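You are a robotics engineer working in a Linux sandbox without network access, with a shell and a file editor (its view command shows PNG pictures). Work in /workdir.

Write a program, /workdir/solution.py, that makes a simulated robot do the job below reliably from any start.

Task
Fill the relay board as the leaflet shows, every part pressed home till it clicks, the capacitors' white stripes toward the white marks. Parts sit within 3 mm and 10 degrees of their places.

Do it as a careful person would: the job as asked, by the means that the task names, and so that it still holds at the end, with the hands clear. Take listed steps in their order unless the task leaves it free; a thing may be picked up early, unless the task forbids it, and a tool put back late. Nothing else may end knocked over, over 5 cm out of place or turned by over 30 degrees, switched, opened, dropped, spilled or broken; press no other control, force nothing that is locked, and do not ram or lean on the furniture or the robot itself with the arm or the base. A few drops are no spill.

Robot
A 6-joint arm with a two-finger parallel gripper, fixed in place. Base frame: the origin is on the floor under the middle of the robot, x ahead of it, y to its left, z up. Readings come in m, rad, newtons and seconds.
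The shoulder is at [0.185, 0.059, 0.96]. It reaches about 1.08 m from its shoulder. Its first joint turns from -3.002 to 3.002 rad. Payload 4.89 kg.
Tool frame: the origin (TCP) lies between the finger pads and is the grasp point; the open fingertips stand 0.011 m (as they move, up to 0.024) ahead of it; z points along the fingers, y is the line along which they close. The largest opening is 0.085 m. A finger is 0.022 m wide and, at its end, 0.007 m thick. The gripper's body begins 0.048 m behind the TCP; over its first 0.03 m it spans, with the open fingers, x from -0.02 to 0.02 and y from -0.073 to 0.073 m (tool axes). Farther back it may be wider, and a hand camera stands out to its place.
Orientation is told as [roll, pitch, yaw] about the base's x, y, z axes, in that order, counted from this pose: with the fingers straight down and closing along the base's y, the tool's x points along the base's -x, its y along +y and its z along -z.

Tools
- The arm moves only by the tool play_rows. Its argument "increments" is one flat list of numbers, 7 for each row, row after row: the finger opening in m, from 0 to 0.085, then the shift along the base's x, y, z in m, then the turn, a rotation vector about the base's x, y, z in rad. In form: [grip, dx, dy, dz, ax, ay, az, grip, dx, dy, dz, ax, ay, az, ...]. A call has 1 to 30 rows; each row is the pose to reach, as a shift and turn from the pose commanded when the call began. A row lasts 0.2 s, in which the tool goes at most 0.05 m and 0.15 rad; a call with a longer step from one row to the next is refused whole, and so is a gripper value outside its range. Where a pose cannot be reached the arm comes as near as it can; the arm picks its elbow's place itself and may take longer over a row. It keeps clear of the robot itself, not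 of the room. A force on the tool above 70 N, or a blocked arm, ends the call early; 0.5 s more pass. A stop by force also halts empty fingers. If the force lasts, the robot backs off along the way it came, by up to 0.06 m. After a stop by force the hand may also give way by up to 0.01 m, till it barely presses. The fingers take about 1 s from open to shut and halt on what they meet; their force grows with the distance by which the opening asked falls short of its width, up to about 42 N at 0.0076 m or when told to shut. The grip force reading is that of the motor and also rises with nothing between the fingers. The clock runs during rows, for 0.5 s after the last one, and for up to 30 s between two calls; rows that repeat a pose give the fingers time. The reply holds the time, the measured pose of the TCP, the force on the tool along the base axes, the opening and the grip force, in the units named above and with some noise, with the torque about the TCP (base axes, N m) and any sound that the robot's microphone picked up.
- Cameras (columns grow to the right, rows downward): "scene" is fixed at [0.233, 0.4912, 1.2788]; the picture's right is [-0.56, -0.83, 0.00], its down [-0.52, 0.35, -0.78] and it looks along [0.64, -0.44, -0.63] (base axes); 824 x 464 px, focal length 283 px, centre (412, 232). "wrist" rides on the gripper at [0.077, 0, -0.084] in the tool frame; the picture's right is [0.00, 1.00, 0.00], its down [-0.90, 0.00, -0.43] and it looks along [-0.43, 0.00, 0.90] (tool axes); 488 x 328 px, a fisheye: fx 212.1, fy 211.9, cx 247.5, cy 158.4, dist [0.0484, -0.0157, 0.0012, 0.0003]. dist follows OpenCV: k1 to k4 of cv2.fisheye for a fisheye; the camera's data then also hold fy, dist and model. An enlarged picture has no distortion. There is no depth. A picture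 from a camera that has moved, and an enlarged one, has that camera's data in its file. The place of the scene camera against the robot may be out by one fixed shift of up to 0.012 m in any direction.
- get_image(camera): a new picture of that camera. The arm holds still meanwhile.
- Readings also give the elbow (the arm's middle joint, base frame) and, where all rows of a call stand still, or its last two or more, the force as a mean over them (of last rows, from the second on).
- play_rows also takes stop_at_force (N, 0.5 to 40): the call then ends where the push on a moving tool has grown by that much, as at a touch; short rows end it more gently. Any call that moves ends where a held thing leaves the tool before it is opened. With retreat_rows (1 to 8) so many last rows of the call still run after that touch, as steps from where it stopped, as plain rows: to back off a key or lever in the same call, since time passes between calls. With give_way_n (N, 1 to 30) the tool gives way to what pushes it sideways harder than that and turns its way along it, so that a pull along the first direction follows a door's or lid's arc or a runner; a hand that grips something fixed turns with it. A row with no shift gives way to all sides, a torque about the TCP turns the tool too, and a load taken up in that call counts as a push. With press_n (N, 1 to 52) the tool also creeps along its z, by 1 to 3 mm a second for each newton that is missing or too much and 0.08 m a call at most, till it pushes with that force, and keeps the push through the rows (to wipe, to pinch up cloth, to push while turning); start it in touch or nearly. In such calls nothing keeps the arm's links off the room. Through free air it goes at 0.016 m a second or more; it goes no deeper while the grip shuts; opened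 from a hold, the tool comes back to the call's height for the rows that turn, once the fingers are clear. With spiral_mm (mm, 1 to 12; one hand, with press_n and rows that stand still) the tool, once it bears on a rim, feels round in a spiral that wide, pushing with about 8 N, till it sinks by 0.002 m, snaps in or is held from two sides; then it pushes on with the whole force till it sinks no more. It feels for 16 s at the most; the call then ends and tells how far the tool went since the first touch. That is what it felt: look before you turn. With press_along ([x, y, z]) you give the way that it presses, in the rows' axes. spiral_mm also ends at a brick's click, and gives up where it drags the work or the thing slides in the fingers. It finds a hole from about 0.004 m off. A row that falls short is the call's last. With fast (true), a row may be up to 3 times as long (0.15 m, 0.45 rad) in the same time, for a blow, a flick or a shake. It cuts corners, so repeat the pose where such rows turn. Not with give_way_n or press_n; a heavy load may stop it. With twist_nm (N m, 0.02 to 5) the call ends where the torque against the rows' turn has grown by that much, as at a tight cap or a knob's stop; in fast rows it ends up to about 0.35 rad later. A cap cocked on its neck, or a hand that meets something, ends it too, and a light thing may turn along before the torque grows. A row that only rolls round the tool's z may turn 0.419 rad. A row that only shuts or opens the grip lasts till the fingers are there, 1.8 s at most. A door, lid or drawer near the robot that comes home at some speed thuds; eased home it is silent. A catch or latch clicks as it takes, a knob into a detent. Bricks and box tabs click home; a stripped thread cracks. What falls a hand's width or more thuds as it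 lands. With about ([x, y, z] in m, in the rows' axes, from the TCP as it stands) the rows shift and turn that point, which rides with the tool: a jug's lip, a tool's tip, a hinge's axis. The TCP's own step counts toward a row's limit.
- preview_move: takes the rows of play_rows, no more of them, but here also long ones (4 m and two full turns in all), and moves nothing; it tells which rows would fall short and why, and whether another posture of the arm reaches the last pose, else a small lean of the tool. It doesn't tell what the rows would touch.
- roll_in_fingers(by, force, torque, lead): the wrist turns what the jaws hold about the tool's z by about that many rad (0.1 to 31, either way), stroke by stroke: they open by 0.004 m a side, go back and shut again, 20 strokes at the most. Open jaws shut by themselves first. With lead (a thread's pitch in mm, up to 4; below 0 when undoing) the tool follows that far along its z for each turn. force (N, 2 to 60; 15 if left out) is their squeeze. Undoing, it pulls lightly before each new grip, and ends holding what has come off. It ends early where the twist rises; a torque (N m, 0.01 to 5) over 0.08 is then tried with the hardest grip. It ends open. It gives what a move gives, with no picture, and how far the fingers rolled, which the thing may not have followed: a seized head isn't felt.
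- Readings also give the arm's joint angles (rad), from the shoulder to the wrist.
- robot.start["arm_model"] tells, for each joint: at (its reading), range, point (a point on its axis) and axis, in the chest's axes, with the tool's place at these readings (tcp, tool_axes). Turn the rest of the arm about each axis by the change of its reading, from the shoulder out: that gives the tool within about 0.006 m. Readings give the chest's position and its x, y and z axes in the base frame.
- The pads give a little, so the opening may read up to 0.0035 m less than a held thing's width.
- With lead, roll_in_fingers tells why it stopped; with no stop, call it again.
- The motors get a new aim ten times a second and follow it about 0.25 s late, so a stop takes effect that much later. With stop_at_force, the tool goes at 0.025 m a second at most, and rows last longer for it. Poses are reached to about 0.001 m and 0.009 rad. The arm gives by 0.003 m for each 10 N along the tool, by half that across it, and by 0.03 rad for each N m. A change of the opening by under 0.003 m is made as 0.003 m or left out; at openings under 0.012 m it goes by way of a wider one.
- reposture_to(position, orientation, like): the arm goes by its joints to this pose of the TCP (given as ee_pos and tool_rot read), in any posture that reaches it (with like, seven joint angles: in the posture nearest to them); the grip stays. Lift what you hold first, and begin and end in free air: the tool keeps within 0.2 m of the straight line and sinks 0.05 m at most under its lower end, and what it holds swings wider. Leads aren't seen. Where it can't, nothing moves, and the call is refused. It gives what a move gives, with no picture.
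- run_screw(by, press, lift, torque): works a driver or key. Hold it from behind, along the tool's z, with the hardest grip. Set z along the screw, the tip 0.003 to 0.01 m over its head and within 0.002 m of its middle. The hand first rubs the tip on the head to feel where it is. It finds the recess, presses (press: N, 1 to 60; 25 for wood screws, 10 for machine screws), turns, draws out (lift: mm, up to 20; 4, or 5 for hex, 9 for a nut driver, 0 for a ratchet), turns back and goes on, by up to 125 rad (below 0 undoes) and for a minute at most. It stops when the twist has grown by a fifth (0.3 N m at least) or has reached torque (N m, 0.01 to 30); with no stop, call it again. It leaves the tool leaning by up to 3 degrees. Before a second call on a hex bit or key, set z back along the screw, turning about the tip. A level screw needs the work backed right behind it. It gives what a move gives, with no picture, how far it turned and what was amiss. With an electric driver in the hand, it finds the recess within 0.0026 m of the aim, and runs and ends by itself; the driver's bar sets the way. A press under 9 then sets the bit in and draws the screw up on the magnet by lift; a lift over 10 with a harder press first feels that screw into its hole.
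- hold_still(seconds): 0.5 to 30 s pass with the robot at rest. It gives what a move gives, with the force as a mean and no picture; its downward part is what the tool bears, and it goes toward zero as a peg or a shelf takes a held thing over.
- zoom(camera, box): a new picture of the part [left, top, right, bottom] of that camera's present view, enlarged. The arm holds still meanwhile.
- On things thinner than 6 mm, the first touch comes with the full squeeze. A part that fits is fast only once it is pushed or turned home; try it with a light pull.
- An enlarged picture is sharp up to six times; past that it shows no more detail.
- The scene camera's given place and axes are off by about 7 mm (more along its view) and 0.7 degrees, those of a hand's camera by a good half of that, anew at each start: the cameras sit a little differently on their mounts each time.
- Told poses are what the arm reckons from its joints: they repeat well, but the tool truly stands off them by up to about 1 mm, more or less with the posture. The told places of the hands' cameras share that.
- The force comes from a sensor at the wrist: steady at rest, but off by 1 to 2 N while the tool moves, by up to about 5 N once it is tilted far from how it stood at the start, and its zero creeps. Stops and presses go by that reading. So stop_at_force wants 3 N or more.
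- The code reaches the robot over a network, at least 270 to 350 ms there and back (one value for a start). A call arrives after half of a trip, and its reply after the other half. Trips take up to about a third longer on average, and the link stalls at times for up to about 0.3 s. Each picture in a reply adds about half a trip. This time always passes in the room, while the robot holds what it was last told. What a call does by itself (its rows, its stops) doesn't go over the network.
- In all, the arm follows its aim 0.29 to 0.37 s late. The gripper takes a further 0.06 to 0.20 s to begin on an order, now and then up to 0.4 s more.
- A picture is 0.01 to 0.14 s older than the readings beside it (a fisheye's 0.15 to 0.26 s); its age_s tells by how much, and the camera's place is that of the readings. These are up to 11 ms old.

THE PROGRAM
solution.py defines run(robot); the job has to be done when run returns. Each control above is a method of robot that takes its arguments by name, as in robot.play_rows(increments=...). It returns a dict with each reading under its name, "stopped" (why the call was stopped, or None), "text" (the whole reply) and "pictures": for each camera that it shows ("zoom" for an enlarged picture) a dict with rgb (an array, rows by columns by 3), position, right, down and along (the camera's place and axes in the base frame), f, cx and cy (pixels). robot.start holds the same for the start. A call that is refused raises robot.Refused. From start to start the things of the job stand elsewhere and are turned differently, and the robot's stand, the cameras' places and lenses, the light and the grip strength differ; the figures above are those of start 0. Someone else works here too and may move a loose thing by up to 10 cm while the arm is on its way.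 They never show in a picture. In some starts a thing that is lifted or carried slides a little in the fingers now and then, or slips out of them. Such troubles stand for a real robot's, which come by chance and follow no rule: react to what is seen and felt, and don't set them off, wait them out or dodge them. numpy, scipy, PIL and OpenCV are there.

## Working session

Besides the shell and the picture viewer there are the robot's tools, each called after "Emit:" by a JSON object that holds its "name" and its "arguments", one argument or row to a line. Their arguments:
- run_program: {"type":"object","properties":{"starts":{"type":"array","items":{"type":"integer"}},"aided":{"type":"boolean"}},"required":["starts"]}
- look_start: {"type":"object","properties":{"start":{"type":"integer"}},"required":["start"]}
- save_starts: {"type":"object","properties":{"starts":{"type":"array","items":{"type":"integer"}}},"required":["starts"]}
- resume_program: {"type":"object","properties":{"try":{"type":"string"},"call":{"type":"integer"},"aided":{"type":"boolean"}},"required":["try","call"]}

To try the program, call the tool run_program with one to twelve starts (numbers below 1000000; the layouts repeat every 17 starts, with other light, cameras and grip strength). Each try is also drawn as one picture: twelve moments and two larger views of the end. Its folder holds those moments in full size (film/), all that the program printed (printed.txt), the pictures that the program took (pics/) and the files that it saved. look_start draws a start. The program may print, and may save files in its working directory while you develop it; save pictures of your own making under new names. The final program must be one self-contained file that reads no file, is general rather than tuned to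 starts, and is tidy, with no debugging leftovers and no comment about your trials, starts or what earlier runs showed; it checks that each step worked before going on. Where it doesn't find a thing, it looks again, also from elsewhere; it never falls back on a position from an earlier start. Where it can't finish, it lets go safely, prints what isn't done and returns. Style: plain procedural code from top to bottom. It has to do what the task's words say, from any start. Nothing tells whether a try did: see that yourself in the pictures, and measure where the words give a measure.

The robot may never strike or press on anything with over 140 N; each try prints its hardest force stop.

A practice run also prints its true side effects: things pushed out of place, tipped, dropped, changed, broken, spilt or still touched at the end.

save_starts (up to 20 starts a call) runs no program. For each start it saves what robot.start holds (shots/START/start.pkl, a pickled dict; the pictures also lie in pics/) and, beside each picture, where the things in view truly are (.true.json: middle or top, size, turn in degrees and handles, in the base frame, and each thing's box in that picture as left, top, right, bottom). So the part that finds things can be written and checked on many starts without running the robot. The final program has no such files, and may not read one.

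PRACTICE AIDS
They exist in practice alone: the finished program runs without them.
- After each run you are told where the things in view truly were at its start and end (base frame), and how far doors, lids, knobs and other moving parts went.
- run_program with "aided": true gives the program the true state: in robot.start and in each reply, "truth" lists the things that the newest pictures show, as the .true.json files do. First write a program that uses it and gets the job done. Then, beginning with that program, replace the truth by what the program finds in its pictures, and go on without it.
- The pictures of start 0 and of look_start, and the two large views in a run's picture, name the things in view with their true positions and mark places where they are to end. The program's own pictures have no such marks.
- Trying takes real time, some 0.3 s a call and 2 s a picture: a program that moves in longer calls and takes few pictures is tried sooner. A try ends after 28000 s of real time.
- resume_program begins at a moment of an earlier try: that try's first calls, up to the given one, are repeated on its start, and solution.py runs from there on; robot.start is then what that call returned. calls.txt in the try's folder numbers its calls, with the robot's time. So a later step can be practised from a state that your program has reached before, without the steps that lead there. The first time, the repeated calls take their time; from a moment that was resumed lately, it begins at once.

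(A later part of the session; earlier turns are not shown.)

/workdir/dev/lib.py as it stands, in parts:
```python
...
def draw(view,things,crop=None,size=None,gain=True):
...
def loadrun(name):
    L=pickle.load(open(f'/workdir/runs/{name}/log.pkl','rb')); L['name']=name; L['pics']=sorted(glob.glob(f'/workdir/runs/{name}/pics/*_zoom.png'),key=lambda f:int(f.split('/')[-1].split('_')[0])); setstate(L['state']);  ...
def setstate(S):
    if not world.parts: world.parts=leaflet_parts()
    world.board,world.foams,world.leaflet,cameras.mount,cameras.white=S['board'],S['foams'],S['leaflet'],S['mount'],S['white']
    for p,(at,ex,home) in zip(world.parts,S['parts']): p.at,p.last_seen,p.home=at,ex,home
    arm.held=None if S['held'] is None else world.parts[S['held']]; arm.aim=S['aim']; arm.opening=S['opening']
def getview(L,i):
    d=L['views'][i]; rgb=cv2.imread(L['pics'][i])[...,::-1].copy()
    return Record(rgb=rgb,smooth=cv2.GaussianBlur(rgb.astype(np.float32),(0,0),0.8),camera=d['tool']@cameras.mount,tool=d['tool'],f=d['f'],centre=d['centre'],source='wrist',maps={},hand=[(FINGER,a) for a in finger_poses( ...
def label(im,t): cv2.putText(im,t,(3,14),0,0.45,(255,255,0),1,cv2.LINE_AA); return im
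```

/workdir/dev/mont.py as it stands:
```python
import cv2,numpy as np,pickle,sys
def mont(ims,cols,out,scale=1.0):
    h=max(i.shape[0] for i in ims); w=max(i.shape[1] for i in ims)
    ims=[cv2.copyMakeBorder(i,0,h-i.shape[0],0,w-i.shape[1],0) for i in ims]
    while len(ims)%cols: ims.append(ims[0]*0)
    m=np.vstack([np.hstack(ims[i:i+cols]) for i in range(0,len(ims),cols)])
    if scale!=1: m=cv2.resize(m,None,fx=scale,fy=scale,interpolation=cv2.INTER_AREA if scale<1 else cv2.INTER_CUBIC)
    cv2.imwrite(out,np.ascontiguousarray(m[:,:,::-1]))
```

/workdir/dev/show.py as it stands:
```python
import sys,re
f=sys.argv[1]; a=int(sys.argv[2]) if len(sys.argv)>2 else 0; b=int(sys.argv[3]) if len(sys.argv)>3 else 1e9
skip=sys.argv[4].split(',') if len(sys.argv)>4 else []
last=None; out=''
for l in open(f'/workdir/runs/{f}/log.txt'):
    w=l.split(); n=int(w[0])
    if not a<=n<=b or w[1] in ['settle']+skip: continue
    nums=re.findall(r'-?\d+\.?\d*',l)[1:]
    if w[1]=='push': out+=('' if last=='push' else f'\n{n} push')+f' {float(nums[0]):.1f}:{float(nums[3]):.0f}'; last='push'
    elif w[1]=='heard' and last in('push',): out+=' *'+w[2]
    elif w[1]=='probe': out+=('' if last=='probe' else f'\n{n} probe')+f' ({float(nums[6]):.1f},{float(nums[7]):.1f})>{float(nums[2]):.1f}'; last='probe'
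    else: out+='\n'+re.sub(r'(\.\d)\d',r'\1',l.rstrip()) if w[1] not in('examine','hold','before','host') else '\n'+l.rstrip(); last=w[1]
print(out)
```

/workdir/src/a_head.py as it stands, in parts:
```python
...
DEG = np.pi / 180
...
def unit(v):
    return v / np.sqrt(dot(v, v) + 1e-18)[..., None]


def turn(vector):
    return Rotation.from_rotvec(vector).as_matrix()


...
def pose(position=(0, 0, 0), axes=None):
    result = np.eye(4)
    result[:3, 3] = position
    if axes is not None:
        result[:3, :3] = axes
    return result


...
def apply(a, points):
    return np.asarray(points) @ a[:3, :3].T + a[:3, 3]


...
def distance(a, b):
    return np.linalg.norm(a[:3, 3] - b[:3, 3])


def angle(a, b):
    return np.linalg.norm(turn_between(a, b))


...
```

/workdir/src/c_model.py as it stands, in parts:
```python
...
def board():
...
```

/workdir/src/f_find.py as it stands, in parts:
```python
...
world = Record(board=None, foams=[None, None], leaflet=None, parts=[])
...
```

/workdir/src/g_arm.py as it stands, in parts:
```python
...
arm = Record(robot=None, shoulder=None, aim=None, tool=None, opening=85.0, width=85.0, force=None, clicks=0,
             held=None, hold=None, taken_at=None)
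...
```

View /workdir/v/b.png

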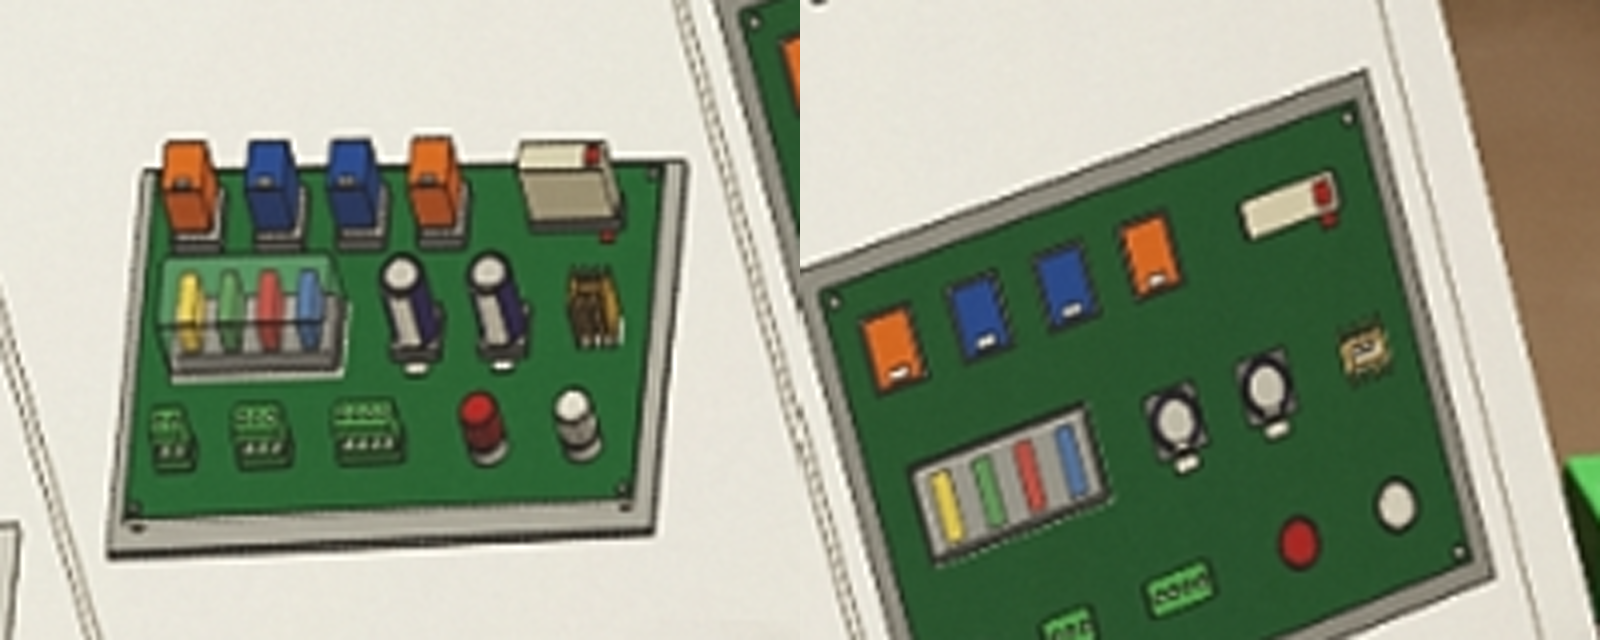

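```bash
cd /workdir; export OMP_NUM_THREADS=1 OPENBLAS_NUM_THREADS=1; python3 dev/show.py 014_start16 495 606 host,before,gripped | cut -c1-130; cat > dev/vl.py <<'E'
# vl.py run:calls -> overlay for log entries with 'at' at these calls (all views since for examine)
from lib import *
ims=[]; size=int(sys.argv[1]); cols=int(sys.argv[2])
for a in sys.argv[3:]:
    name,calls=a.split(':'); L=loadrun(name)
    for c in calls.split(','):
        bare=c.endswith('b'); c=int(c.rstrip('b'))
        for e in [e for e in L['log'] if e['call']==c and e.get('at') is not None and not e['txt'].startswith('host')][-1:]:
            setstate(e['state']); w=e['txt'].split()
            p=arm.held or min((p for p in world.parts if p.at is not None),key=lambda p:distance(p.at,e['at']))
            n=int(w[-3]) if w[0]=='examine' else 1
            for i in range(e['nviews']-n,e['nviews']):
                ims.append(label(draw(getview(L,i),[] if bare else [(p.form,e['at'])],(apply(e['at'],p.middle),p.form.radius+8),size),f'{name[9:]}:{c} {w[0]} {p.name}'))
mont(ims,cols,'/workdir/v/a.png')
E
```

```text
496 examine white knob 2 1.37 1.37
496 LEG white knob socket 0.0 False 12.0
502 hold [0.66 0.49 0.78] [-0.51 0.45 0.42 5.73 3.33 -0.99]
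504 heard snap
504 pushed [0.4 -1.0 0.5] [0.2 -1.0 0.4] 1
510 examine 2-way plug 2 1.34 0.23
510 LEG 2-way plug socket 45.0 True 12.0
515 stopped stopped in row 8: the held thing left the tool; the commanded pose is now the measured one
515 TROUBLE 2-way plug it slipped out of the fingers
521 searched near 2-way plug 1.7
525 examine 2-way plug 2 0.83 0.06
527 examine 2-way plug 3 1.41 0.20
527 LEG 2-way plug socket 55.0 True 12.0
531 way out [-3.8 1.0 0.0]
535 hold [1.06 1.08 1.06] [0.13 1.57 0.42 4.61 0.01 0.00]
537 heard snap
537 pushed [-0.0 0.4 0.3] [1.6 -1.5 0.7] 1
544 examine 3-way plug 2 1.46 0.23
544 LEG 3-way plug table 90.0 False 12.0
550 laid -0.6 [-0.6 -0.8 0.7]
556 examine 3-way plug 2 1.41 0.23
556 LEG 3-way plug socket 45.0 False 12.0
564 hold [0.33 0.19 0.51 -0.18 -0.27 -0.26 -0.09 -0.17 0.14 0.19 0.33 0.25 0.32 0.11 0.04 0.16 0.08 -0.03] [-0.15 1.56 0.93 6.56 -
566 pushed [-0.3 0.2 8.2] [1.3 -0.6 1.3] 0
569 hold [0.40 0.45 0.15 -0.10 -0.14 -0.05 -0.12 -0.05 0.06 0.47 0.40 0.28 0.25 0.18 -0.02 0.05 -0.06 -0.02] [-0.01 -1.54 -1.31 -6
571 heard snap
571 pushed [0.3 0.0 -0.9] [0.2 -0.5 14.4] 1
578 examine 4-way plug 2 1.63 0.28
578 LEG 4-way plug table 90.0 False 12.0
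585 laid 0.5 [-0.1 -1.1 0.5]
592 examine 4-way plug 2 1.43 0.31
592 LEG 4-way plug socket 45.0 False 12.0
600 hold [0.35 0.24 0.42 -0.41 -0.25 -0.27 -0.11 -0.16 0.10 0.23 0.35 0.21 0.14 0.16 -0.05 0.14 0.10 -0.00] [-0.12 1.18 0.83 5.82 
602 heard snap
602 pushed [0.2 1.4 1.0] [1.3 -0.9 1.3] 1
```

```bash
cd /workdir; export OMP_NUM_THREADS=1 OPENBLAS_NUM_THREADS=1; python3 dev/vl.py 260 5 014_start16:510,527,535,535b,564,564b,569,600,600b,502,556 && echo ok
```

```text
ok
```

View /workdir/v/a.png

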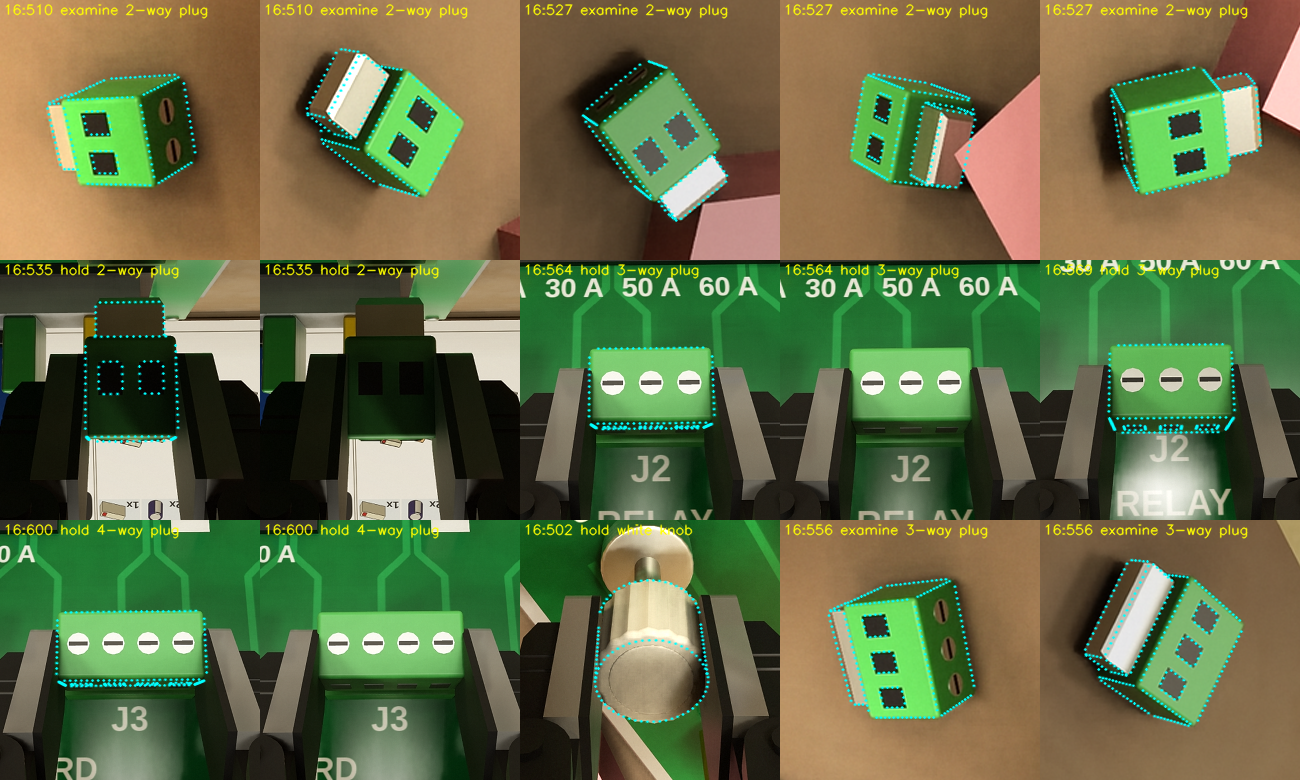

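```bash
cd /workdir; export OMP_NUM_THREADS=1 OPENBLAS_NUM_THREADS=1; cat > dev/ins.py <<'E'
# ins.py RUN [name filter] -> one line per socket/pocket leg
import sys,re,glob,collections
rows=collections.defaultdict(list)
for d in sorted(glob.glob(f'/workdir/runs/{sys.argv[1]}_start*')):
    s=d.split('start')[-1]; cur=None
    for l in open(d+'/log.txt'):
        w=l.split(); num=lambda t:[float(x) for x in re.findall(r'-?\d+\.?\d*',t)]
        if w[1]=='LEG':
            kind=w[-4]; name=' '.join(w[2:-4]); cur=None
            if kind in('socket','pocket'): cur=[f"{s}:{w[0]} {kind[0]}{float(w[-3]):.0f}{'c' if w[-2]=='True' else ''}"]; rows[name.split()[-1]].append(cur)
        elif cur is None: continue
        elif w[1]=='hold':
            g=re.findall(r'\[(.*?)\]',l); sc=max(num(g[0])); t=num(g[1]); cur.append(f"h{sc:.1f}/{sum(x*x for x in t[:3])**.5:.1f}/{sum(x*x for x in t[3:])**.5:.0f}")
        elif w[1]=='pushed':
            g=re.findall(r'\[(.*?)\]',l); cur.append(('H' if w[2]=='hard' else 'p')+f"{num(g[0])[2]:.0f}"+('*' if w[-1]!='0' else ''))
        elif w[1]=='TROUBLE': cur.append('T:'+' '.join(w[-3:])); cur=None
for k,v in rows.items():
    if len(sys.argv)>2 and k not in sys.argv[2:]: continue
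    ok=[r for r in v if len(r)<=4 and r[-1].endswith('*') or len(r)==3 and r[0].split()[1][0]=='p' and r[-1][0]=='p']
    print(f'## {k}: {len(ok)}/{len(v)} first try; hard {sum(r[-1][0]=="H" for r in ok)}')
    for r in v:
        if r not in ok: print('  ',' '.join(r))
E
python3 dev/ins.py 014
```

```text
## relay: 28/37 first try; hard 5
   0:51 s55 T:where it was
   1:99 s50c h1.2/1.4/6 p0 H-1 h1.2/1.0/0 p-0 H-0 h1.2/0.0/0 p8 h1.2/0.0/0 p0 H0 h1.2/0.0/0 p-0 H0 h1.2/0.1/0 p0 H0 T:didn't go in
   1:150 s50c h1.1/1.2/5 p-0 H-0 h1.2/0.1/0 p0 H0 h1.2/0.0/0 p0 H0 h1.1/0.1/0 p0 H0 h1.2/0.1/0 p1 H0 h1.2/0.0/0 p4 H0 T:didn't go in
   1:202 s50c h1.1/0.8/5 p-0 H0 h1.2/0.1/0 p0 H0 h1.2/0.0/0 p0 H0 h1.2/0.1/0 p0 H0 h1.2/0.0/0 p2 H0 h1.2/0.0/0 p1 H0 T:didn't go in
   16:97 s50c h1.0/2.8/7 T:set it in
   16:117 s50c h1.1/2.9/6 T:set it in
   16:135 s50c h1.0/2.8/6 T:set it in
   2:104 s55 h0.9/1.5/3 p9 h1.1/1.9/4 p0*
   6:121 s50 T:of the fingers
## fuse: 26/30 first try; hard 1
   2:125 s50c h0.8/0.4/1 p4 H-4 h0.4/9.3/15 p11 h0.8/0.5/11 p11 h0.6/0.8/4 T:set it in
   2:234 s45c h1.5/0.3/2 T:set it in
   2:252 s55 h0.9/4.4/27 T:set it in
   9:133 s50 h0.7/0.2/0 p1* T:where it was
## cover: 5/8 first try; hard 4
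   1:316 s0 h0.6/5.4/2 p9 H4 h0.3/3.1/12 p13 H-0*
   16:257 s0 T:of the fingers
   9:228 s45 T:where it was
## sink: 5/17 first try; hard 0
   16:323 s50 h0.6/0.5/0 p0 H-2 h0.5/0.5/2 p-2 H-3 h0.4/0.3/2 p-3 H-3 h0.3/3.1/5 p6 H-3 h0.7/0.4/1 p20 h0.7/0.0/0 p-0 H-1 T:didn't go in
   16:376 s50 T:of the fingers
   2:325 s55 h0.8/0.2/0 p1 H-7 h0.3/3.9/17 T:set it in
   2:349 s55 h0.8/0.0/0 p1 H-6 h0.5/4.3/2 p-2 H-4 h0.5/3.8/18 T:set it in
   2:380 s55 h0.5/6.5/1 p25 h0.6/0.4/4 p5 H-2 h1.1/3.6/1 T:set it in
   3:242 s50 h0.7/0.1/0 p1 H-4 h0.4/3.4/5 p7 H-5 h0.7/4.5/1 p19 h0.6/0.6/1 p19 h0.7/0.6/0 p20 h0.8/0.9/1 p0 H0 T:didn't go in
   3:292 s50 h0.6/0.5/1 p2 H-4 h0.4/3.7/5 p6 H-5 h0.4/5.2/4 p20 h0.7/1.1/2 p20 h0.7/0.5/1 p19 h0.7/0.6/2 p-0 H-0 T:didn't go in
   3:344 s50 h0.7/0.2/0 p1 H-4 h0.4/3.5/7 p10 H-5 h0.4/5.2/4 p20 h0.7/1.2/2 p20 h0.8/0.7/1 p20 h0.9/0.8/1 T:set it in
   5:213 s50 h0.7/0.3/0 p0 H-4 h0.5/1.0/2 p-3 H-9 h0.2/1.6/1 T:as it should
   9:262 s55 h0.8/0.4/0 p1 H-0 h0.7/0.3/1 p-0 H-1 h0.7/0.3/2 p-1 H-2 h0.5/0.6/3 p18 h0.6/1.5/3 p-1 H-2 h0.5/1.0/1 p18 T:didn't go in
   9:311 s55 h0.8/0.3/0 p1 H0 h0.8/0.3/1 p0 H-1 h0.7/0.3/2 p-1 H-2 h0.6/0.4/2 p-1 H-2 h0.6/1.4/1 p-2 H-3 h0.5/0.9/1 p18 T:didn't go in
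   9:361 s55 h0.8/0.5/0 p1 H-1 h0.7/4.3/0 p-0 H-1 h0.7/0.3/1 p19 h0.6/0.1/0 p18 h0.6/0.5/1 p19 h0.7/0.2/0 p19 T:didn't go in
## capacitor: 5/26 first try; hard 0
   0:307 s50 h0.9/0.3/16 p7 h0.9/0.2/6 p7 h0.9/0.1/15 p7 h0.9/0.3/140 T:set it in
   0:340 s50 h0.9/0.1/127 T:set it in
   0:358 s50 h0.9/1.8/126 T:set it in
   0:375 s55 h1.0/0.5/117 T:set it in
   0:396 s55 h0.9/0.1/119 T:set it in
   0:417 s55 h0.8/0.3/1 p7 h0.9/1.3/2 p7 h0.9/0.1/0 p1*
   16:406 s50 h0.9/0.2/2 p6 h1.0/0.1/0 p-2*
   2:425 s50 h1.0/0.1/63 p6 h1.0/0.1/1 p7 h1.0/0.0/1 p7 h1.0/0.5/1 p6 h1.0/0.3/2 p6 h1.0/0.1/0 p6 T:didn't go in
   2:470 s50 h1.0/0.1/2 p6 h1.0/0.4/61 p6 h1.1/0.1/1 p6 h1.0/0.0/62 p6 h1.0/0.0/0 p6 h1.1/0.2/0 p6 T:didn't go in
   2:516 s50 h1.1/0.1/1 p6 h1.1/0.0/0 p6 h1.1/0.0/0 p6 h1.1/0.1/0 p6 h1.1/0.0/1 p6 h1.1/0.0/0 p6 T:didn't go in
   3:390 s55 T:where it was
   3:411 s50 h0.9/1.5/158 T:set it in
   3:445 s55 h1.0/0.4/0 p6 h1.0/0.2/3 p-0*
   5:282 s55 h0.9/0.4/126 T:set it in
   5:307 s50 h1.0/0.3/152 T:set it in
   5:332 s55 h1.0/0.1/152 T:set it in
   6:331 s50 h1.0/0.6/62 p6 h1.0/0.0/0 p6 h1.0/0.2/36 p6 h1.0/0.1/0 p6 h1.0/0.1/117 p10 T:arm fell short
   9:408 s55 h1.0/0.5/120 T:set it in
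   9:427 s55 h0.9/0.6/120 T:set it in
   9:450 s50 h0.9/0.8/1 p7 h0.9/0.2/0 p7 h0.9/0.2/0 p6 h1.0/0.1/0 p7 h0.9/0.0/0 p7 h1.0/0.0/0 p6 T:didn't go in
   9:511 s55 h1.2/0.9/2 p7 h1.2/1.1/3 p0*
## timer: 6/16 first try; hard 0
   0:442 p55 h0.6/6.4/4 p5 h0.6/1.1/2 p12 h0.6/1.3/2 p13 h0.6/0.2/0 p6 h0.6/0.1/0 p12 h0.5/0.0/0 p5 T:didn't go in
   0:494 p55 h0.6/0.5/6 p8 h0.7/2.3/5 p-0
   0:511 s0 h0.2/12.4/31 T:as it should
   1:410 s0 h0.2/12.2/31 T:as it should
   1:430 s0 h0.2/0.3/0 T:as it should
   2:608 s0 h0.3/6.7/6 p6 h0.3/6.4/6 p0*
   3:479 s0 h0.2/7.7/8 T:as it should
   3:499 s0 h0.4/12.0/31 p-0 H-0 h0.2/12.0/23 T:as it should
   5:363 s0 h0.3/12.1/31 p-1 H-2 h0.2/12.3/26 T:as it should
   9:566 s0 h0.3/6.4/6 p6 h0.2/12.8/29 T:as it should
## knob: 11/18 first try; hard 0
   0:537 s15 T:no free way
   0:541 s15 T:no free way
   0:545 s15 T:no free way
   0:549 s0 T:of the fingers
   2:631 s45 h0.4/1.5/7 T:set it in
   2:651 s45 h0.5/1.5/6 p14 h0.6/0.9/3 p2*
   9:616 s0 h0.6/0.2/0 p1* T:where it was
## plug: 13/28 first try; hard 0
   0:592 s45c T:down on something
   0:600 s45c T:down on something
   0:608 s45c T:down on something
   0:616 s30c h0.6/4.5/21 p10 h0.6/4.7/21 p-0*
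   0:651 s45c T:down on something
   0:661 s45c T:down on something
   0:669 s45c T:down on something
   1:487 s20c h0.4/8.4/13 p11 h0.3/3.5/11 p9 h0.4/0.0/0 p9 h0.4/0.0/0 p9 h0.5/0.0/0 p9 h0.4/0.0/0 p9 T:didn't go in
   16:510 s45c T:of the fingers
   16:556 s45 h0.5/1.8/7 p8 h0.5/2.0/6 p-1*
   3:553 s50c h0.8/1.5/4 p7 h0.9/0.1/0 p7 h0.9/0.0/0 p7 h0.9/0.0/0 p-1*
   5:445 s30c h0.5/9.8/20 p6 h0.3/4.0/13 p10 h0.5/6.6/17 p3 H2 h0.4/4.7/5 p10 h0.4/3.8/23 p11 h0.6/5.6/7 p2 H-1*
   5:507 s55c h1.2/1.9/5 T:set it in
   5:524 s55c h1.2/1.9/5 T:set it in
   9:682 s30c h0.7/4.5/20 p11 h0.7/4.7/20 p-1*
```

```bash
cd /workdir; export OMP_NUM_THREADS=1 OPENBLAS_NUM_THREADS=1; cat > dev/hl.py <<'E'
# hl.py size cols start:legcall[b] ... -> first hold picture after that leg, with prior (red) and fit (cyan)
from lib import *
ims=[]; size=int(sys.argv[2]); cols=int(sys.argv[3])
for a in sys.argv[4:]:
    s,calls=a.split(':'); L=loadrun(f'{sys.argv[1]}_start{s}')
    for c in calls.split(','):
        bare=c.endswith('b'); c=int(c.rstrip('b'))
        e=next(e for e in L['log'] if e['call']>=c and e['txt'].startswith('hold')); setstate(e['state']); v=getview(L,e['nviews']-1); p=arm.held
        crop=(apply(e['tool']@e['hold'],p.middle),p.form.radius+4)
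        im=draw(v,[] if bare else [(p.form,e['at'])],crop,size); pr=draw(v,[(p.coarse,e['tool']@e['hold'])],crop,size); base=draw(v,[],crop,size)
        if not bare: im[(abs(pr.astype(int)-base).sum(2)>90)]=(255,40,40)
        ims.append(label(im,f"{s}:{e['call']} {p.name}"))
mont(ims,cols,'/workdir/v/a.png')
E
python3 dev/hl.py 014 260 5 0:340,340b,417,511,511b 2:425,425b,516,608 5:282,445,445b,507 9:682 1:99 16:97 0:616 2:252,631 1:316 && echo ok
```

```text
ok
```

View /workdir/v/a.png

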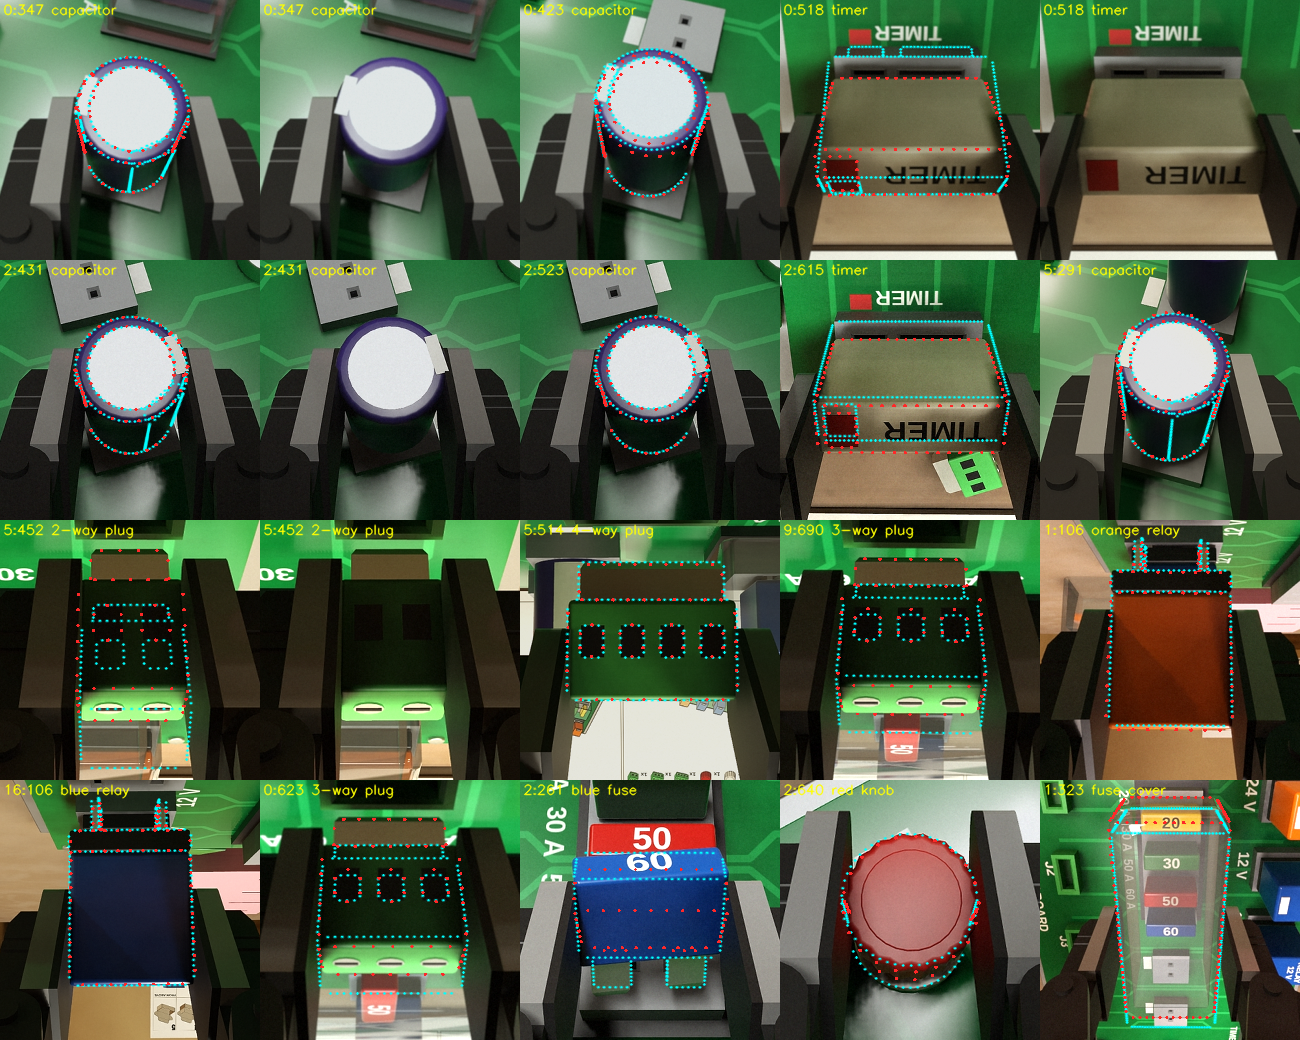

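```bash
cd /workdir; export OMP_NUM_THREADS=1 OPENBLAS_NUM_THREADS=1; cat >> dev/lib.py <<'E'
TNAMES={'clear fuse cover':'fuse cover','gold heat sink':'heat sink','purple capacitor':'capacitor','cream timer module':'timer','two-way terminal plug':'2-way plug','three-way terminal plug':'3-way plug','four-way terminal plug':'4-way plug','small red knob':'red knob','small white knob':'white knob'}
def truth_of(L,i,p,near):
    T=[t for t in L['views'][i].get('truth') or [] if TNAMES.get(t['name'],t['name'])==p.name]
    return min(T,key=lambda t:np.linalg.norm(np.array(t['centre'])*1e3-near)) if T else None
def holds(run,starts=(0,1,2,3,5,6,9,16)):
    for s in starts:
        L=loadrun(f'{run}_start{s}'); first=False
        for e in L['log']:
            if e['txt'].startswith('LEG'): first=True; leg=e['txt']
            if e['txt'].startswith('hold'):
                setstate(e['state']); e['first'],e['leg'],e['s']=first,leg,s; first=False; yield L,e,arm.held
E
cat > dev/t21.py <<'E'
from lib import *
def d(p,at,t):
    c=apply(at,p.form.middle); return f"{c-np.array(t['centre'])*1e3} yaw {(np.arctan2(at[1,0],at[0,0])/DEG-t['yaw']+180)%360-180:5.1f} tilt {np.arccos(at[2,2])/DEG:4.1f}"
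np.set_printoptions(precision=1,floatmode='fixed',sign=' ')
for L,e,p in holds('014'):
    if p.name.split()[-1] not in sys.argv[1:] or not e['first']: continue
    t=truth_of(L,e['nviews']-1,p,e['at'][:3,3])
    if t: print(f"{e['s']}:{e['call']:3d}",e['leg'].split()[-3][:4],e['leg'].split()[-2][0],'true tilt',t['tilt'],'| prior',d(p,e['tool']@e['hold'],t),'| fit',d(p,e['at'],t),'close',np.arctan2(e['hold'][1,1],e['hold'][1,0]).__mul__(57).round())
E
python3 dev/t21.py capacitor
```

```text
0:315 50.0 F true tilt 1 | prior [ 0.1  1.0  0.3] yaw   1.9 tilt  0.2 | fit [-0.1  0.9  0.4] yaw  18.1 tilt  0.3 close 89.0
0:347 50.0 F true tilt 0 | prior [ 0.1  0.0 -0.0] yaw   0.2 tilt  0.3 | fit [ 0.1  0.1 -0.0] yaw 128.0 tilt  0.2 close 104.0
0:365 50.0 F true tilt 2 | prior [ 0.3 -1.5  1.2] yaw  -2.9 tilt  0.2 | fit [-0.2 -0.7  1.7] yaw 123.7 tilt  2.6 close 105.0
0:382 55.0 F true tilt 0 | prior [ 0.2  0.6  0.3] yaw   4.0 tilt  0.2 | fit [ 0.1  0.2  0.1] yaw 121.7 tilt  0.4 close 90.0
0:403 55.0 F true tilt 0 | prior [ 0.3 -0.1  0.6] yaw   2.9 tilt  0.3 | fit [ 0.2  0.0  0.5] yaw 122.9 tilt  0.4 close 89.0
0:423 55.0 F true tilt 0 | prior [ 0.9 -1.0  0.2] yaw   2.1 tilt  0.2 | fit [ 0.5 -0.4  0.2] yaw   2.3 tilt  1.6 close 105.0
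1:359 50.0 F true tilt 1 | prior [-0.0  0.1  0.2] yaw   3.0 tilt  0.5 | fit [ 0.2 -0.1  0.1] yaw  -1.1 tilt  0.5 close 89.0
1:375 55.0 F true tilt 0 | prior [-0.2 -0.0 -0.2] yaw   2.2 tilt  0.1 | fit [-0.1 -0.1 -0.3] yaw   1.5 tilt  0.1 close 75.0
2:431 50.0 F true tilt 0 | prior [-0.3 -1.3  0.3] yaw   0.0 tilt  0.1 | fit [-0.3 -1.3  0.3] yaw -63.2 tilt  0.2 close -105.0
2:476 50.0 F true tilt 1 | prior [-0.9 -1.0  0.1] yaw  -0.2 tilt  0.2 | fit [-1.0 -0.8  0.1] yaw  -2.2 tilt  0.2 close -105.0
2:523 50.0 F true tilt 1 | prior [-1.0 -0.9 -0.1] yaw  -0.9 tilt  0.5 | fit [-1.1 -1.0 -0.1] yaw  -2.0 tilt  0.5 close -105.0
2:569 55.0 F true tilt 0 | prior [-0.7 -0.4  0.7] yaw  -0.9 tilt  0.1 | fit [-0.8 -0.6  0.3] yaw  -1.1 tilt  0.2 close -89.0
3:419 50.0 F true tilt 3 | prior [ 0.3  0.8  0.5] yaw -158.0 tilt  0.3 | fit [ 0.3  0.4  0.9] yaw   0.4 tilt  3.1 close -90.0
3:453 55.0 F true tilt 0 | prior [ 0.2  0.2  0.7] yaw  -1.7 tilt  0.2 | fit [ 0.1  0.0  0.4] yaw  -2.0 tilt  0.1 close -75.0
5:267 55.0 F true tilt 1 | prior [ 0.3  0.4  1.3] yaw   0.2 tilt  0.4 | fit [ 0.4  0.3  1.2] yaw  -1.1 tilt  0.5 close 89.0
5:291 55.0 F true tilt 0 | prior [ 0.2  0.8  0.7] yaw   1.3 tilt  0.2 | fit [ 0.4  0.6  0.4] yaw 127.7 tilt  0.1 close 104.0
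5:316 50.0 F true tilt 0 | prior [ 0.1  0.4  1.3] yaw   2.0 tilt  0.1 | fit [ 0.2  0.5  1.3] yaw 154.3 tilt  0.1 close 119.0
5:341 55.0 F true tilt 0 | prior [ 0.2  0.3  1.1] yaw   1.0 tilt  0.2 | fit [ 0.3  0.3  1.0] yaw 154.1 tilt  0.2 close 119.0
6:338 50.0 F true tilt 0 | prior [-0.3  0.1  0.2] yaw  -1.1 tilt  0.4 | fit [-0.1 -0.3  0.3] yaw -63.7 tilt  0.5 close -105.0
9:416 55.0 F true tilt 0 | prior [-0.4  1.1  0.6] yaw   2.0 tilt  0.4 | fit [-0.6  1.4  0.3] yaw 122.4 tilt  0.4 close 89.0
9:435 55.0 F true tilt 0 | prior [-0.5  1.5  0.6] yaw   1.1 tilt  0.4 | fit [-0.6  1.9  0.6] yaw 122.0 tilt  0.3 close 90.0
9:457 50.0 F true tilt 0 | prior [-0.2  1.1  0.6] yaw   3.9 tilt  0.3 | fit [-0.2  1.8  0.8] yaw   2.9 tilt  0.4 close 75.0
9:519 55.0 F true tilt 0 | prior [ 0.4  1.5 -0.1] yaw   1.0 tilt  0.2 | fit [-0.0  1.6  0.1] yaw   0.0 tilt  2.1 close 15.0
16:414 50.0 F true tilt 1 | prior [ 0.1  0.9  1.0] yaw  -0.2 tilt  0.9 | fit [ 0.1  1.0  1.0] yaw  -2.6 tilt  0.8 close 89.0
16:453 50.0 F true tilt 0 | prior [ 0.0  0.5  1.5] yaw  -0.1 tilt  0.2 | fit [-0.1  0.5  1.5] yaw   0.0 tilt  0.1 close 90.0
```

```bash
cd /workdir; export OMP_NUM_THREADS=1 OPENBLAS_NUM_THREADS=1; python3 dev/show.py 014_start2 470 575 before,examine,laid | cut -c1-150 | sed 's/hold \[.*\] \[/hold [/'; python3 dev/show.py 014_start9 450 530 before,examine,laid | cut -c1-150 | sed 's/hold \[.*\] \[/hold [/' | grep -v hold
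```

```text
470 LEG capacitor socket 50.0 False 12.0
474 gripped 25.1 24.8 [0.5 0.4 1.0] [0.2 0.1 0.0 -0.3 0.2 0.0]
476 hold [-0.11 -0.08 -0.03 0.02 -0.11 -1.99]
477 host 0.57 [0.16 -0.40 0.20 -0.51 0.05 1.23]
478 pushed [0.0 0.1 6.2] [-3.0 -4.0 2.1] 0
481 hold [0.19 0.22 -0.20 0.30 0.01 -60.91]
482 host 0.58 [0.33 -0.17 0.06 -0.56 0.11 -0.15]
483 pushed [-0.2 -0.2 6.0] [-0.4 -2.2 1.1] 0
486 hold [-0.05 -0.10 -0.04 -0.08 0.08 -1.06]
487 host 0.56 [0.55 -0.05 -0.33 -0.38 -0.15 0.41]
488 pushed [0.3 0.2 6.2] [0.0 -1.6 1.8] 0
491 hold [0.04 -0.02 -0.02 -0.11 0.00 61.54]
492 host 0.56 [0.53 0.05 -0.23 -0.38 -0.14 1.41]
493 pushed [-0.0 -0.1 6.0] [-1.8 -4.5 2.5] 0
496 hold [0.00 0.00 -0.01 -0.04 -0.07 -0.03]
497 host 0.58 [0.34 -0.28 -0.12 -0.55 0.14 -0.77]
498 pushed [1.1 0.4 6.2] [-1.9 -3.6 3.0] 0
501 hold [0.12 -0.05 -0.17 -0.03 -0.10 -0.13]
502 host 0.59 [0.30 -0.36 -0.06 -0.49 0.17 0.55]
503 pushed [-1.1 0.1 5.8] [-1.5 -4.6 2.1] 0
504 TROUBLE capacitor it didn't go in
516 LEG capacitor socket 50.0 False 12.0
521 gripped 25.1 24.8 [0.4 0.4 0.7] [0.0 0.0 0.5 -0.1 -0.1 0.2]
523 hold [0.12 -0.07 0.03 -0.00 0.06 -1.11]
524 host 0.58 [0.25 -0.19 0.26 -0.38 -0.06 -0.45]
525 pushed [-0.3 0.1 5.9] [-2.5 -3.8 2.4] 0
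528 hold [-0.04 -0.00 -0.02 0.01 0.09 -0.24]
529 host 0.58 [0.14 -0.38 0.02 -0.46 0.12 0.08]
530 pushed [-0.0 0.1 5.7] [-1.7 -3.8 1.1] 0
533 hold [0.00 -0.01 -0.01 -0.00 -0.00 0.09]
534 host 0.58 [0.28 -0.41 -0.25 -0.47 0.16 -0.17]
535 pushed [-0.0 0.4 6.0] [-2.5 -3.5 2.1] 0
538 hold [0.06 -0.01 0.01 -0.05 -0.11 0.22]
539 host 0.56 [0.24 -0.38 0.05 -0.40 0.05 0.61]
540 pushed [0.0 0.3 5.8] [-1.5 -3.8 2.0] 0
543 hold [0.00 -0.02 -0.00 -0.01 -0.00 -0.55]
544 host 0.55 [0.11 -0.40 0.18 -0.54 0.02 0.52]
545 pushed [1.0 0.2 5.9] [-2.3 -3.5 1.8] 0
548 hold [-0.04 0.02 -0.02 0.05 0.10 -0.10]
549 host 0.57 [0.36 -0.40 -0.03 -0.47 0.07 -0.07]
550 pushed [-1.0 0.1 5.7] [-1.2 -4.7 2.1] 0
551 TROUBLE capacitor it didn't go in
563 LEG capacitor socket 55.0 False 12.0
567 gripped 25.1 24.8 [0.0 -0.3 1.5] [-0.5 0.3 0.1 0.0 0.1 0.0]
569 hold [0.23 -0.06 -0.37 0.01 -0.26 -0.23]
570 host 0.48 [0.31 -0.26 -0.17 -0.61 0.13 0.55]
571 heard snap
571 pushed [0.1 0.2 0.1] [-1.8 -4.3 1.1] 1

450 LEG capacitor socket 50.0 False 12.0
454 gripped 25.1 24.4 [0.7 0.3 -0.4] [-0.4 -0.2 0.1 0.0 0.2 0.0]
458 host 0.68 [-0.22 0.29 -0.77 -0.06 -0.06 0.22]
459 pushed [-0.1 -0.1 7.0] [2.1 -1.8 1.1] 0
463 host 0.69 [-0.15 0.21 -0.54 -0.07 -0.03 0.72]
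464 pushed [0.1 -0.1 6.6] [2.0 -1.0 1.1] 0
468 host 0.69 [0.13 0.25 -0.63 -0.09 -0.10 0.89]
469 pushed [0.4 0.0 6.4] [0.2 -3.0 2.6] 0
473 host 0.69 [-0.43 0.39 -0.75 -0.07 -0.01 0.57]
474 pushed [0.2 -0.2 6.7] [2.1 -2.1 2.1] 0
478 host 0.69 [-0.17 0.04 -0.80 -0.16 -0.03 0.74]
479 pushed [0.6 0.1 6.6] [2.2 -2.1 0.6] 0
483 host 0.69 [-0.14 0.06 -0.71 -0.08 -0.03 0.27]
484 pushed [-0.8 -0.0 6.4] [3.1 -1.6 0.9] 0
485 TROUBLE capacitor it didn't go in
495 LEG capacitor table 75.0 False 6.0
500 gripped 25.1 24.4 [1.0 0.2 -0.6] [-0.0 0.4 -0.3 0.3 0.1 0.1]
500 way out [-2.8 2.8 0.0]
511 LEG capacitor socket 55.0 False 12.0
516 gripped 25.1 24.8 [0.3 0.3 -0.0] [0.1 0.1 -0.4 -0.0 0.0 0.0]
520 host 0.65 [-0.37 1.15 -1.06 -0.44 0.48 -3.38]
521 pushed [-0.0 0.0 6.5] [1.2 0.2 -2.2] 0
525 host 0.66 [0.06 0.92 -1.00 -0.59 0.52 -4.24]
526 heard snap
526 pushed [0.0 -0.1 0.1] [1.5 0.9 -1.0] 1
```

```bash
cd /workdir; export OMP_NUM_THREADS=1 OPENBLAS_NUM_THREADS=1; cat > dev/t22.py <<'E'
from lib import *
import re
np.set_printoptions(precision=1,floatmode='fixed',sign=' ')
last=None
for L,e,p in holds(sys.argv[1]):
    if p.name.split()[-1] not in sys.argv[2:] or 'pocket' in e['leg']: continue
    t=truth_of(L,e['nviews']-1,p,e['at'][:3,3]); h=next((x for x in L['log'] if x['call']==e['call']+1 and x['txt'].startswith('host')),None)
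    if not t or not h or angle(e['at'],e['tool']@e['hold'])>0.15: continue
    B=pose([round(world.board[0,3]/50)*50,round((world.board[1,3]-30)/50)*50+30,740],turn(-90*DEG*Z))
    res=[l for l in open(f"runs/{L['name']}/log.txt") if l.startswith(f"{e['call']+2} pushed")]
    if not res: continue
    ep=apply(e['at'],p.form.middle)-np.array(t['centre'])*1e3; eg=apply(h['at'],p.socket[:3,3])-apply(B,p.socket[:3,3]); e0=apply(world.board,p.socket[:3,3])-apply(B,p.socket[:3,3])
    z=e['tool'][:3,2]*[1,1,0]; z=unit(z); rel=ep-eg
    print(f"{e['s']}:{e['call']:3d} x={p.socket[0,3]:.0f}",e['leg'].split()[-3][:4],'part',ep,'goal',eg,'nominal',e0,'rel along/side',np.array([rel@z,rel@np.cross(Z,z)]),'ahead',z[:2],'tilt',t['tilt'],'gap',re.findall(r'\[(.*?)\]',res[0])[0].split()[-1][:3])
E
python3 dev/t22.py 014 capacitor
```

```text
0:320 x=12 50.0 part [-0.3  0.2  0.1] goal [-0.1  0.2 -0.5] nominal [ 0.2 -0.0 -0.3] rel along/side [-0.0  0.2] ahead [ 0.3  1.0] tilt 1 gap 6.7
0:423 x=62 55.0 part [ 0.5 -0.4  0.2] goal [ 0.1  0.2 -0.6] nominal [ 0.2 -0.0 -0.3] rel along/side [-0.7 -0.2] ahead [-0.3  1.0] tilt 0 gap 6.9
0:428 x=62 55.0 part [-0.2 -0.0  1.0] goal [-0.0  0.4 -0.3] nominal [ 0.2 -0.0 -0.3] rel along/side [-0.3  0.3] ahead [-0.3  1.0] tilt 1 gap 6.5
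0:433 x=62 55.0 part [-0.3 -0.4  1.2] goal [-0.0  0.2 -0.2] nominal [ 0.2 -0.0 -0.3] rel along/side [-0.5  0.5] ahead [-0.3  1.0] tilt 1 gap 1.0
1:359 x=12 50.0 part [ 0.2 -0.1  0.1] goal [ 0.1 -0.2 -0.5] nominal [-0.2 -0.2 -0.5] rel along/side [ 0.1 -0.0] ahead [ 0.0  1.0] tilt 1 gap -0.
1:375 x=62 55.0 part [-0.1 -0.1 -0.3] goal [ 0.3 -0.0 -0.5] nominal [-0.1 -0.2 -0.5] rel along/side [-0.2  0.4] ahead [ 0.2  1.0] tilt 0 gap -0.
2:436 x=12 50.0 part [-0.1 -0.5 -0.1] goal [-0.7 -1.0 -0.8] nominal [-0.7 -0.3 -0.4] rel along/side [ 0.1  0.7] ahead [ 0.7 -0.7] tilt 1 gap 6.8
2:441 x=12 50.0 part [-0.5 -0.7 -0.0] goal [-0.7 -0.9 -0.6] nominal [-0.7 -0.3 -0.4] rel along/side [ 0.0  0.4] ahead [ 0.8 -0.7] tilt 1 gap 7.2
2:446 x=12 50.0 part [-0.6 -0.7  0.1] goal [-0.6 -0.9 -0.6] nominal [-0.7 -0.3 -0.4] rel along/side [-0.2  0.2] ahead [ 0.7 -0.7] tilt 1 gap 6.3
2:451 x=12 50.0 part [-0.6 -0.9  0.4] goal [-0.9 -0.9 -0.5] nominal [-0.7 -0.3 -0.4] rel along/side [ 0.3  0.2] ahead [ 0.7 -0.7] tilt 0 gap 6.1
2:456 x=12 50.0 part [-0.6 -0.4  0.5] goal [-0.8 -0.9 -0.4] nominal [-0.7 -0.3 -0.4] rel along/side [-0.2  0.6] ahead [ 0.8 -0.6] tilt 1 gap 6.3
2:476 x=12 50.0 part [-1.0 -0.8  0.1] goal [-1.1 -0.4 -0.2] nominal [-0.7 -0.3 -0.4] rel along/side [ 0.4  0.2] ahead [-0.3 -1.0] tilt 1 gap 6.2
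2:486 x=12 50.0 part [-0.1 -0.4  0.4] goal [-0.8 -0.8 -0.7] nominal [-0.7 -0.3 -0.4] rel along/side [ 0.2  0.8] ahead [ 0.7 -0.7] tilt 0 gap 6.2
2:496 x=12 50.0 part [-0.2 -1.3  0.3] goal [-1.0 -0.6 -0.5] nominal [-0.7 -0.3 -0.4] rel along/side [ 0.4  0.9] ahead [-0.2 -1.0] tilt 0 gap 6.2
2:501 x=12 50.0 part [-1.2 -1.3 -0.3] goal [-1.1 -0.6 -0.4] nominal [-0.7 -0.3 -0.4] rel along/side [ 0.7  0.0] ahead [-0.2 -1.0] tilt 0 gap 5.8
2:523 x=12 50.0 part [-1.1 -1.0 -0.1] goal [-0.9 -0.5 -0.1] nominal [-0.7 -0.3 -0.4] rel along/side [ 0.5 -0.0] ahead [-0.3 -1.0] tilt 1 gap 5.9
2:528 x=12 50.0 part [-0.5 -0.5 -0.1] goal [-1.1 -0.4 -0.3] nominal [-0.7 -0.3 -0.4] rel along/side [-0.1  0.6] ahead [-0.2 -1.0] tilt 1 gap 5.7
2:533 x=12 50.0 part [-0.4 -0.5 -0.3] goal [-1.1 -0.6 -0.6] nominal [-0.7 -0.3 -0.4] rel along/side [-0.2  0.7] ahead [-0.2 -1.0] tilt 1 gap 6.0
2:538 x=12 50.0 part [-0.6 -0.6  0.6] goal [-1.1 -0.5 -0.3] nominal [-0.7 -0.3 -0.4] rel along/side [ 0.0  0.5] ahead [-0.2 -1.0] tilt 1 gap 5.8
2:543 x=12 50.0 part [-0.4 -0.7  0.7] goal [-1.1 -0.4 -0.2] nominal [-0.7 -0.3 -0.4] rel along/side [ 0.1  0.7] ahead [-0.2 -1.0] tilt 0 gap 5.9
2:548 x=12 50.0 part [-1.2 -0.7 -0.2] goal [-1.1 -0.6 -0.4] nominal [-0.7 -0.3 -0.4] rel along/side [ 0.1 -0.1] ahead [-0.2 -1.0] tilt 1 gap 5.7
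2:569 x=62 55.0 part [-0.8 -0.6  0.3] goal [-0.9 -0.6 -0.6] nominal [-0.6 -0.3 -0.5] rel along/side [-0.0  0.1] ahead [ 0.0 -1.0] tilt 0 gap 0.1
3:453 x=62 55.0 part [ 0.1  0.0  0.4] goal [ 0.7 -0.2 -0.7] nominal [ 0.9 -0.0 -0.4] rel along/side [-0.3 -0.5] ahead [ 0.3 -1.0] tilt 0 gap 6.4
3:458 x=62 55.0 part [ 0.9 -0.2 -0.3] goal [ 0.4 -0.2 -0.4] nominal [ 0.9 -0.0 -0.4] rel along/side [ 0.1  0.4] ahead [ 0.3 -1.0] tilt 0 gap -0.
5:267 x=12 55.0 part [ 0.4  0.3  1.2] goal [ 0.5 -0.1  0.5] nominal [ 0.2 -0.3  0.3] rel along/side [ 0.4  0.1] ahead [-0.0  1.0] tilt 1 gap -0.
6:343 x=12 50.0 part [ 0.7  0.1  0.5] goal [ 0.3  0.0 -0.4] nominal [ 0.3 -0.2 -0.2] rel along/side [ 0.3  0.4] ahead [ 0.7 -0.7] tilt 0 gap 6.4
6:353 x=12 50.0 part [ 0.1  0.0  1.1] goal [ 0.4 -0.3 -0.0] nominal [ 0.3 -0.2 -0.2] rel along/side [-0.3 -0.2] ahead [ 0.2 -1.0] tilt 1 gap 6.0
9:457 x=12 50.0 part [-0.2  1.8  0.8] goal [-0.3  1.4 -0.9] nominal [-0.6  1.2 -0.1] rel along/side [ 0.3  0.0] ahead [ 0.3  1.0] tilt 0 gap 7.0
9:462 x=12 50.0 part [-0.4  1.3  0.7] goal [-0.4  1.4 -0.6] nominal [-0.6  1.2 -0.1] rel along/side [-0.1  0.0] ahead [ 0.2  1.0] tilt 1 gap 6.6
9:467 x=12 50.0 part [-0.2  0.9  0.0] goal [-0.3  1.1 -0.7] nominal [-0.6  1.2 -0.1] rel along/side [-0.1 -0.2] ahead [ 0.2  1.0] tilt 1 gap 6.4
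9:472 x=12 50.0 part [-0.6  1.2  0.6] goal [-0.2  1.6 -0.8] nominal [-0.6  1.2 -0.1] rel along/side [-0.5  0.2] ahead [ 0.2  1.0] tilt 1 gap 6.7
9:477 x=12 50.0 part [-0.5  1.8  0.2] goal [-0.5  1.4 -0.9] nominal [-0.6  1.2 -0.1] rel along/side [ 0.5  0.1] ahead [ 0.2  1.0] tilt 0 gap 6.6
9:482 x=12 50.0 part [-0.8  1.8  0.3] goal [-0.5  1.3 -0.8] nominal [-0.6  1.2 -0.1] rel along/side [ 0.4  0.3] ahead [ 0.2  1.0] tilt 0 gap 6.4
9:519 x=62 55.0 part [-0.0  1.6  0.1] goal [ 0.4  1.6 -1.1] nominal [-0.6  1.2 -0.0] rel along/side [-0.4  0.2] ahead [ 1.0  0.3] tilt 0 gap 6.5
9:524 x=62 55.0 part [-1.0  0.9  0.5] goal [ 0.1  1.1 -1.0] nominal [-0.6  1.2 -0.0] rel along/side [-1.1  0.1] ahead [ 1.0  0.3] tilt 1 gap 0.1
16:414 x=12 50.0 part [ 0.1  1.0  1.0] goal [ 0.0  0.4  0.6] nominal [-0.2  0.3  0.7] rel along/side [ 0.6 -0.0] ahead [ 0.0  1.0] tilt 1 gap 5.6
16:419 x=12 50.0 part [-0.1  0.7  1.1] goal [-0.1  0.3  0.9] nominal [-0.2  0.3  0.7] rel along/side [ 0.3 -0.1] ahead [-0.0  1.0] tilt 0 gap -1.
16:453 x=62 50.0 part [-0.1  0.5  1.5] goal [-0.0  0.4  0.5] nominal [-0.3  0.3  0.7] rel along/side [ 0.1  0.1] ahead [ 0.0  1.0] tilt 0 gap 0.1
```

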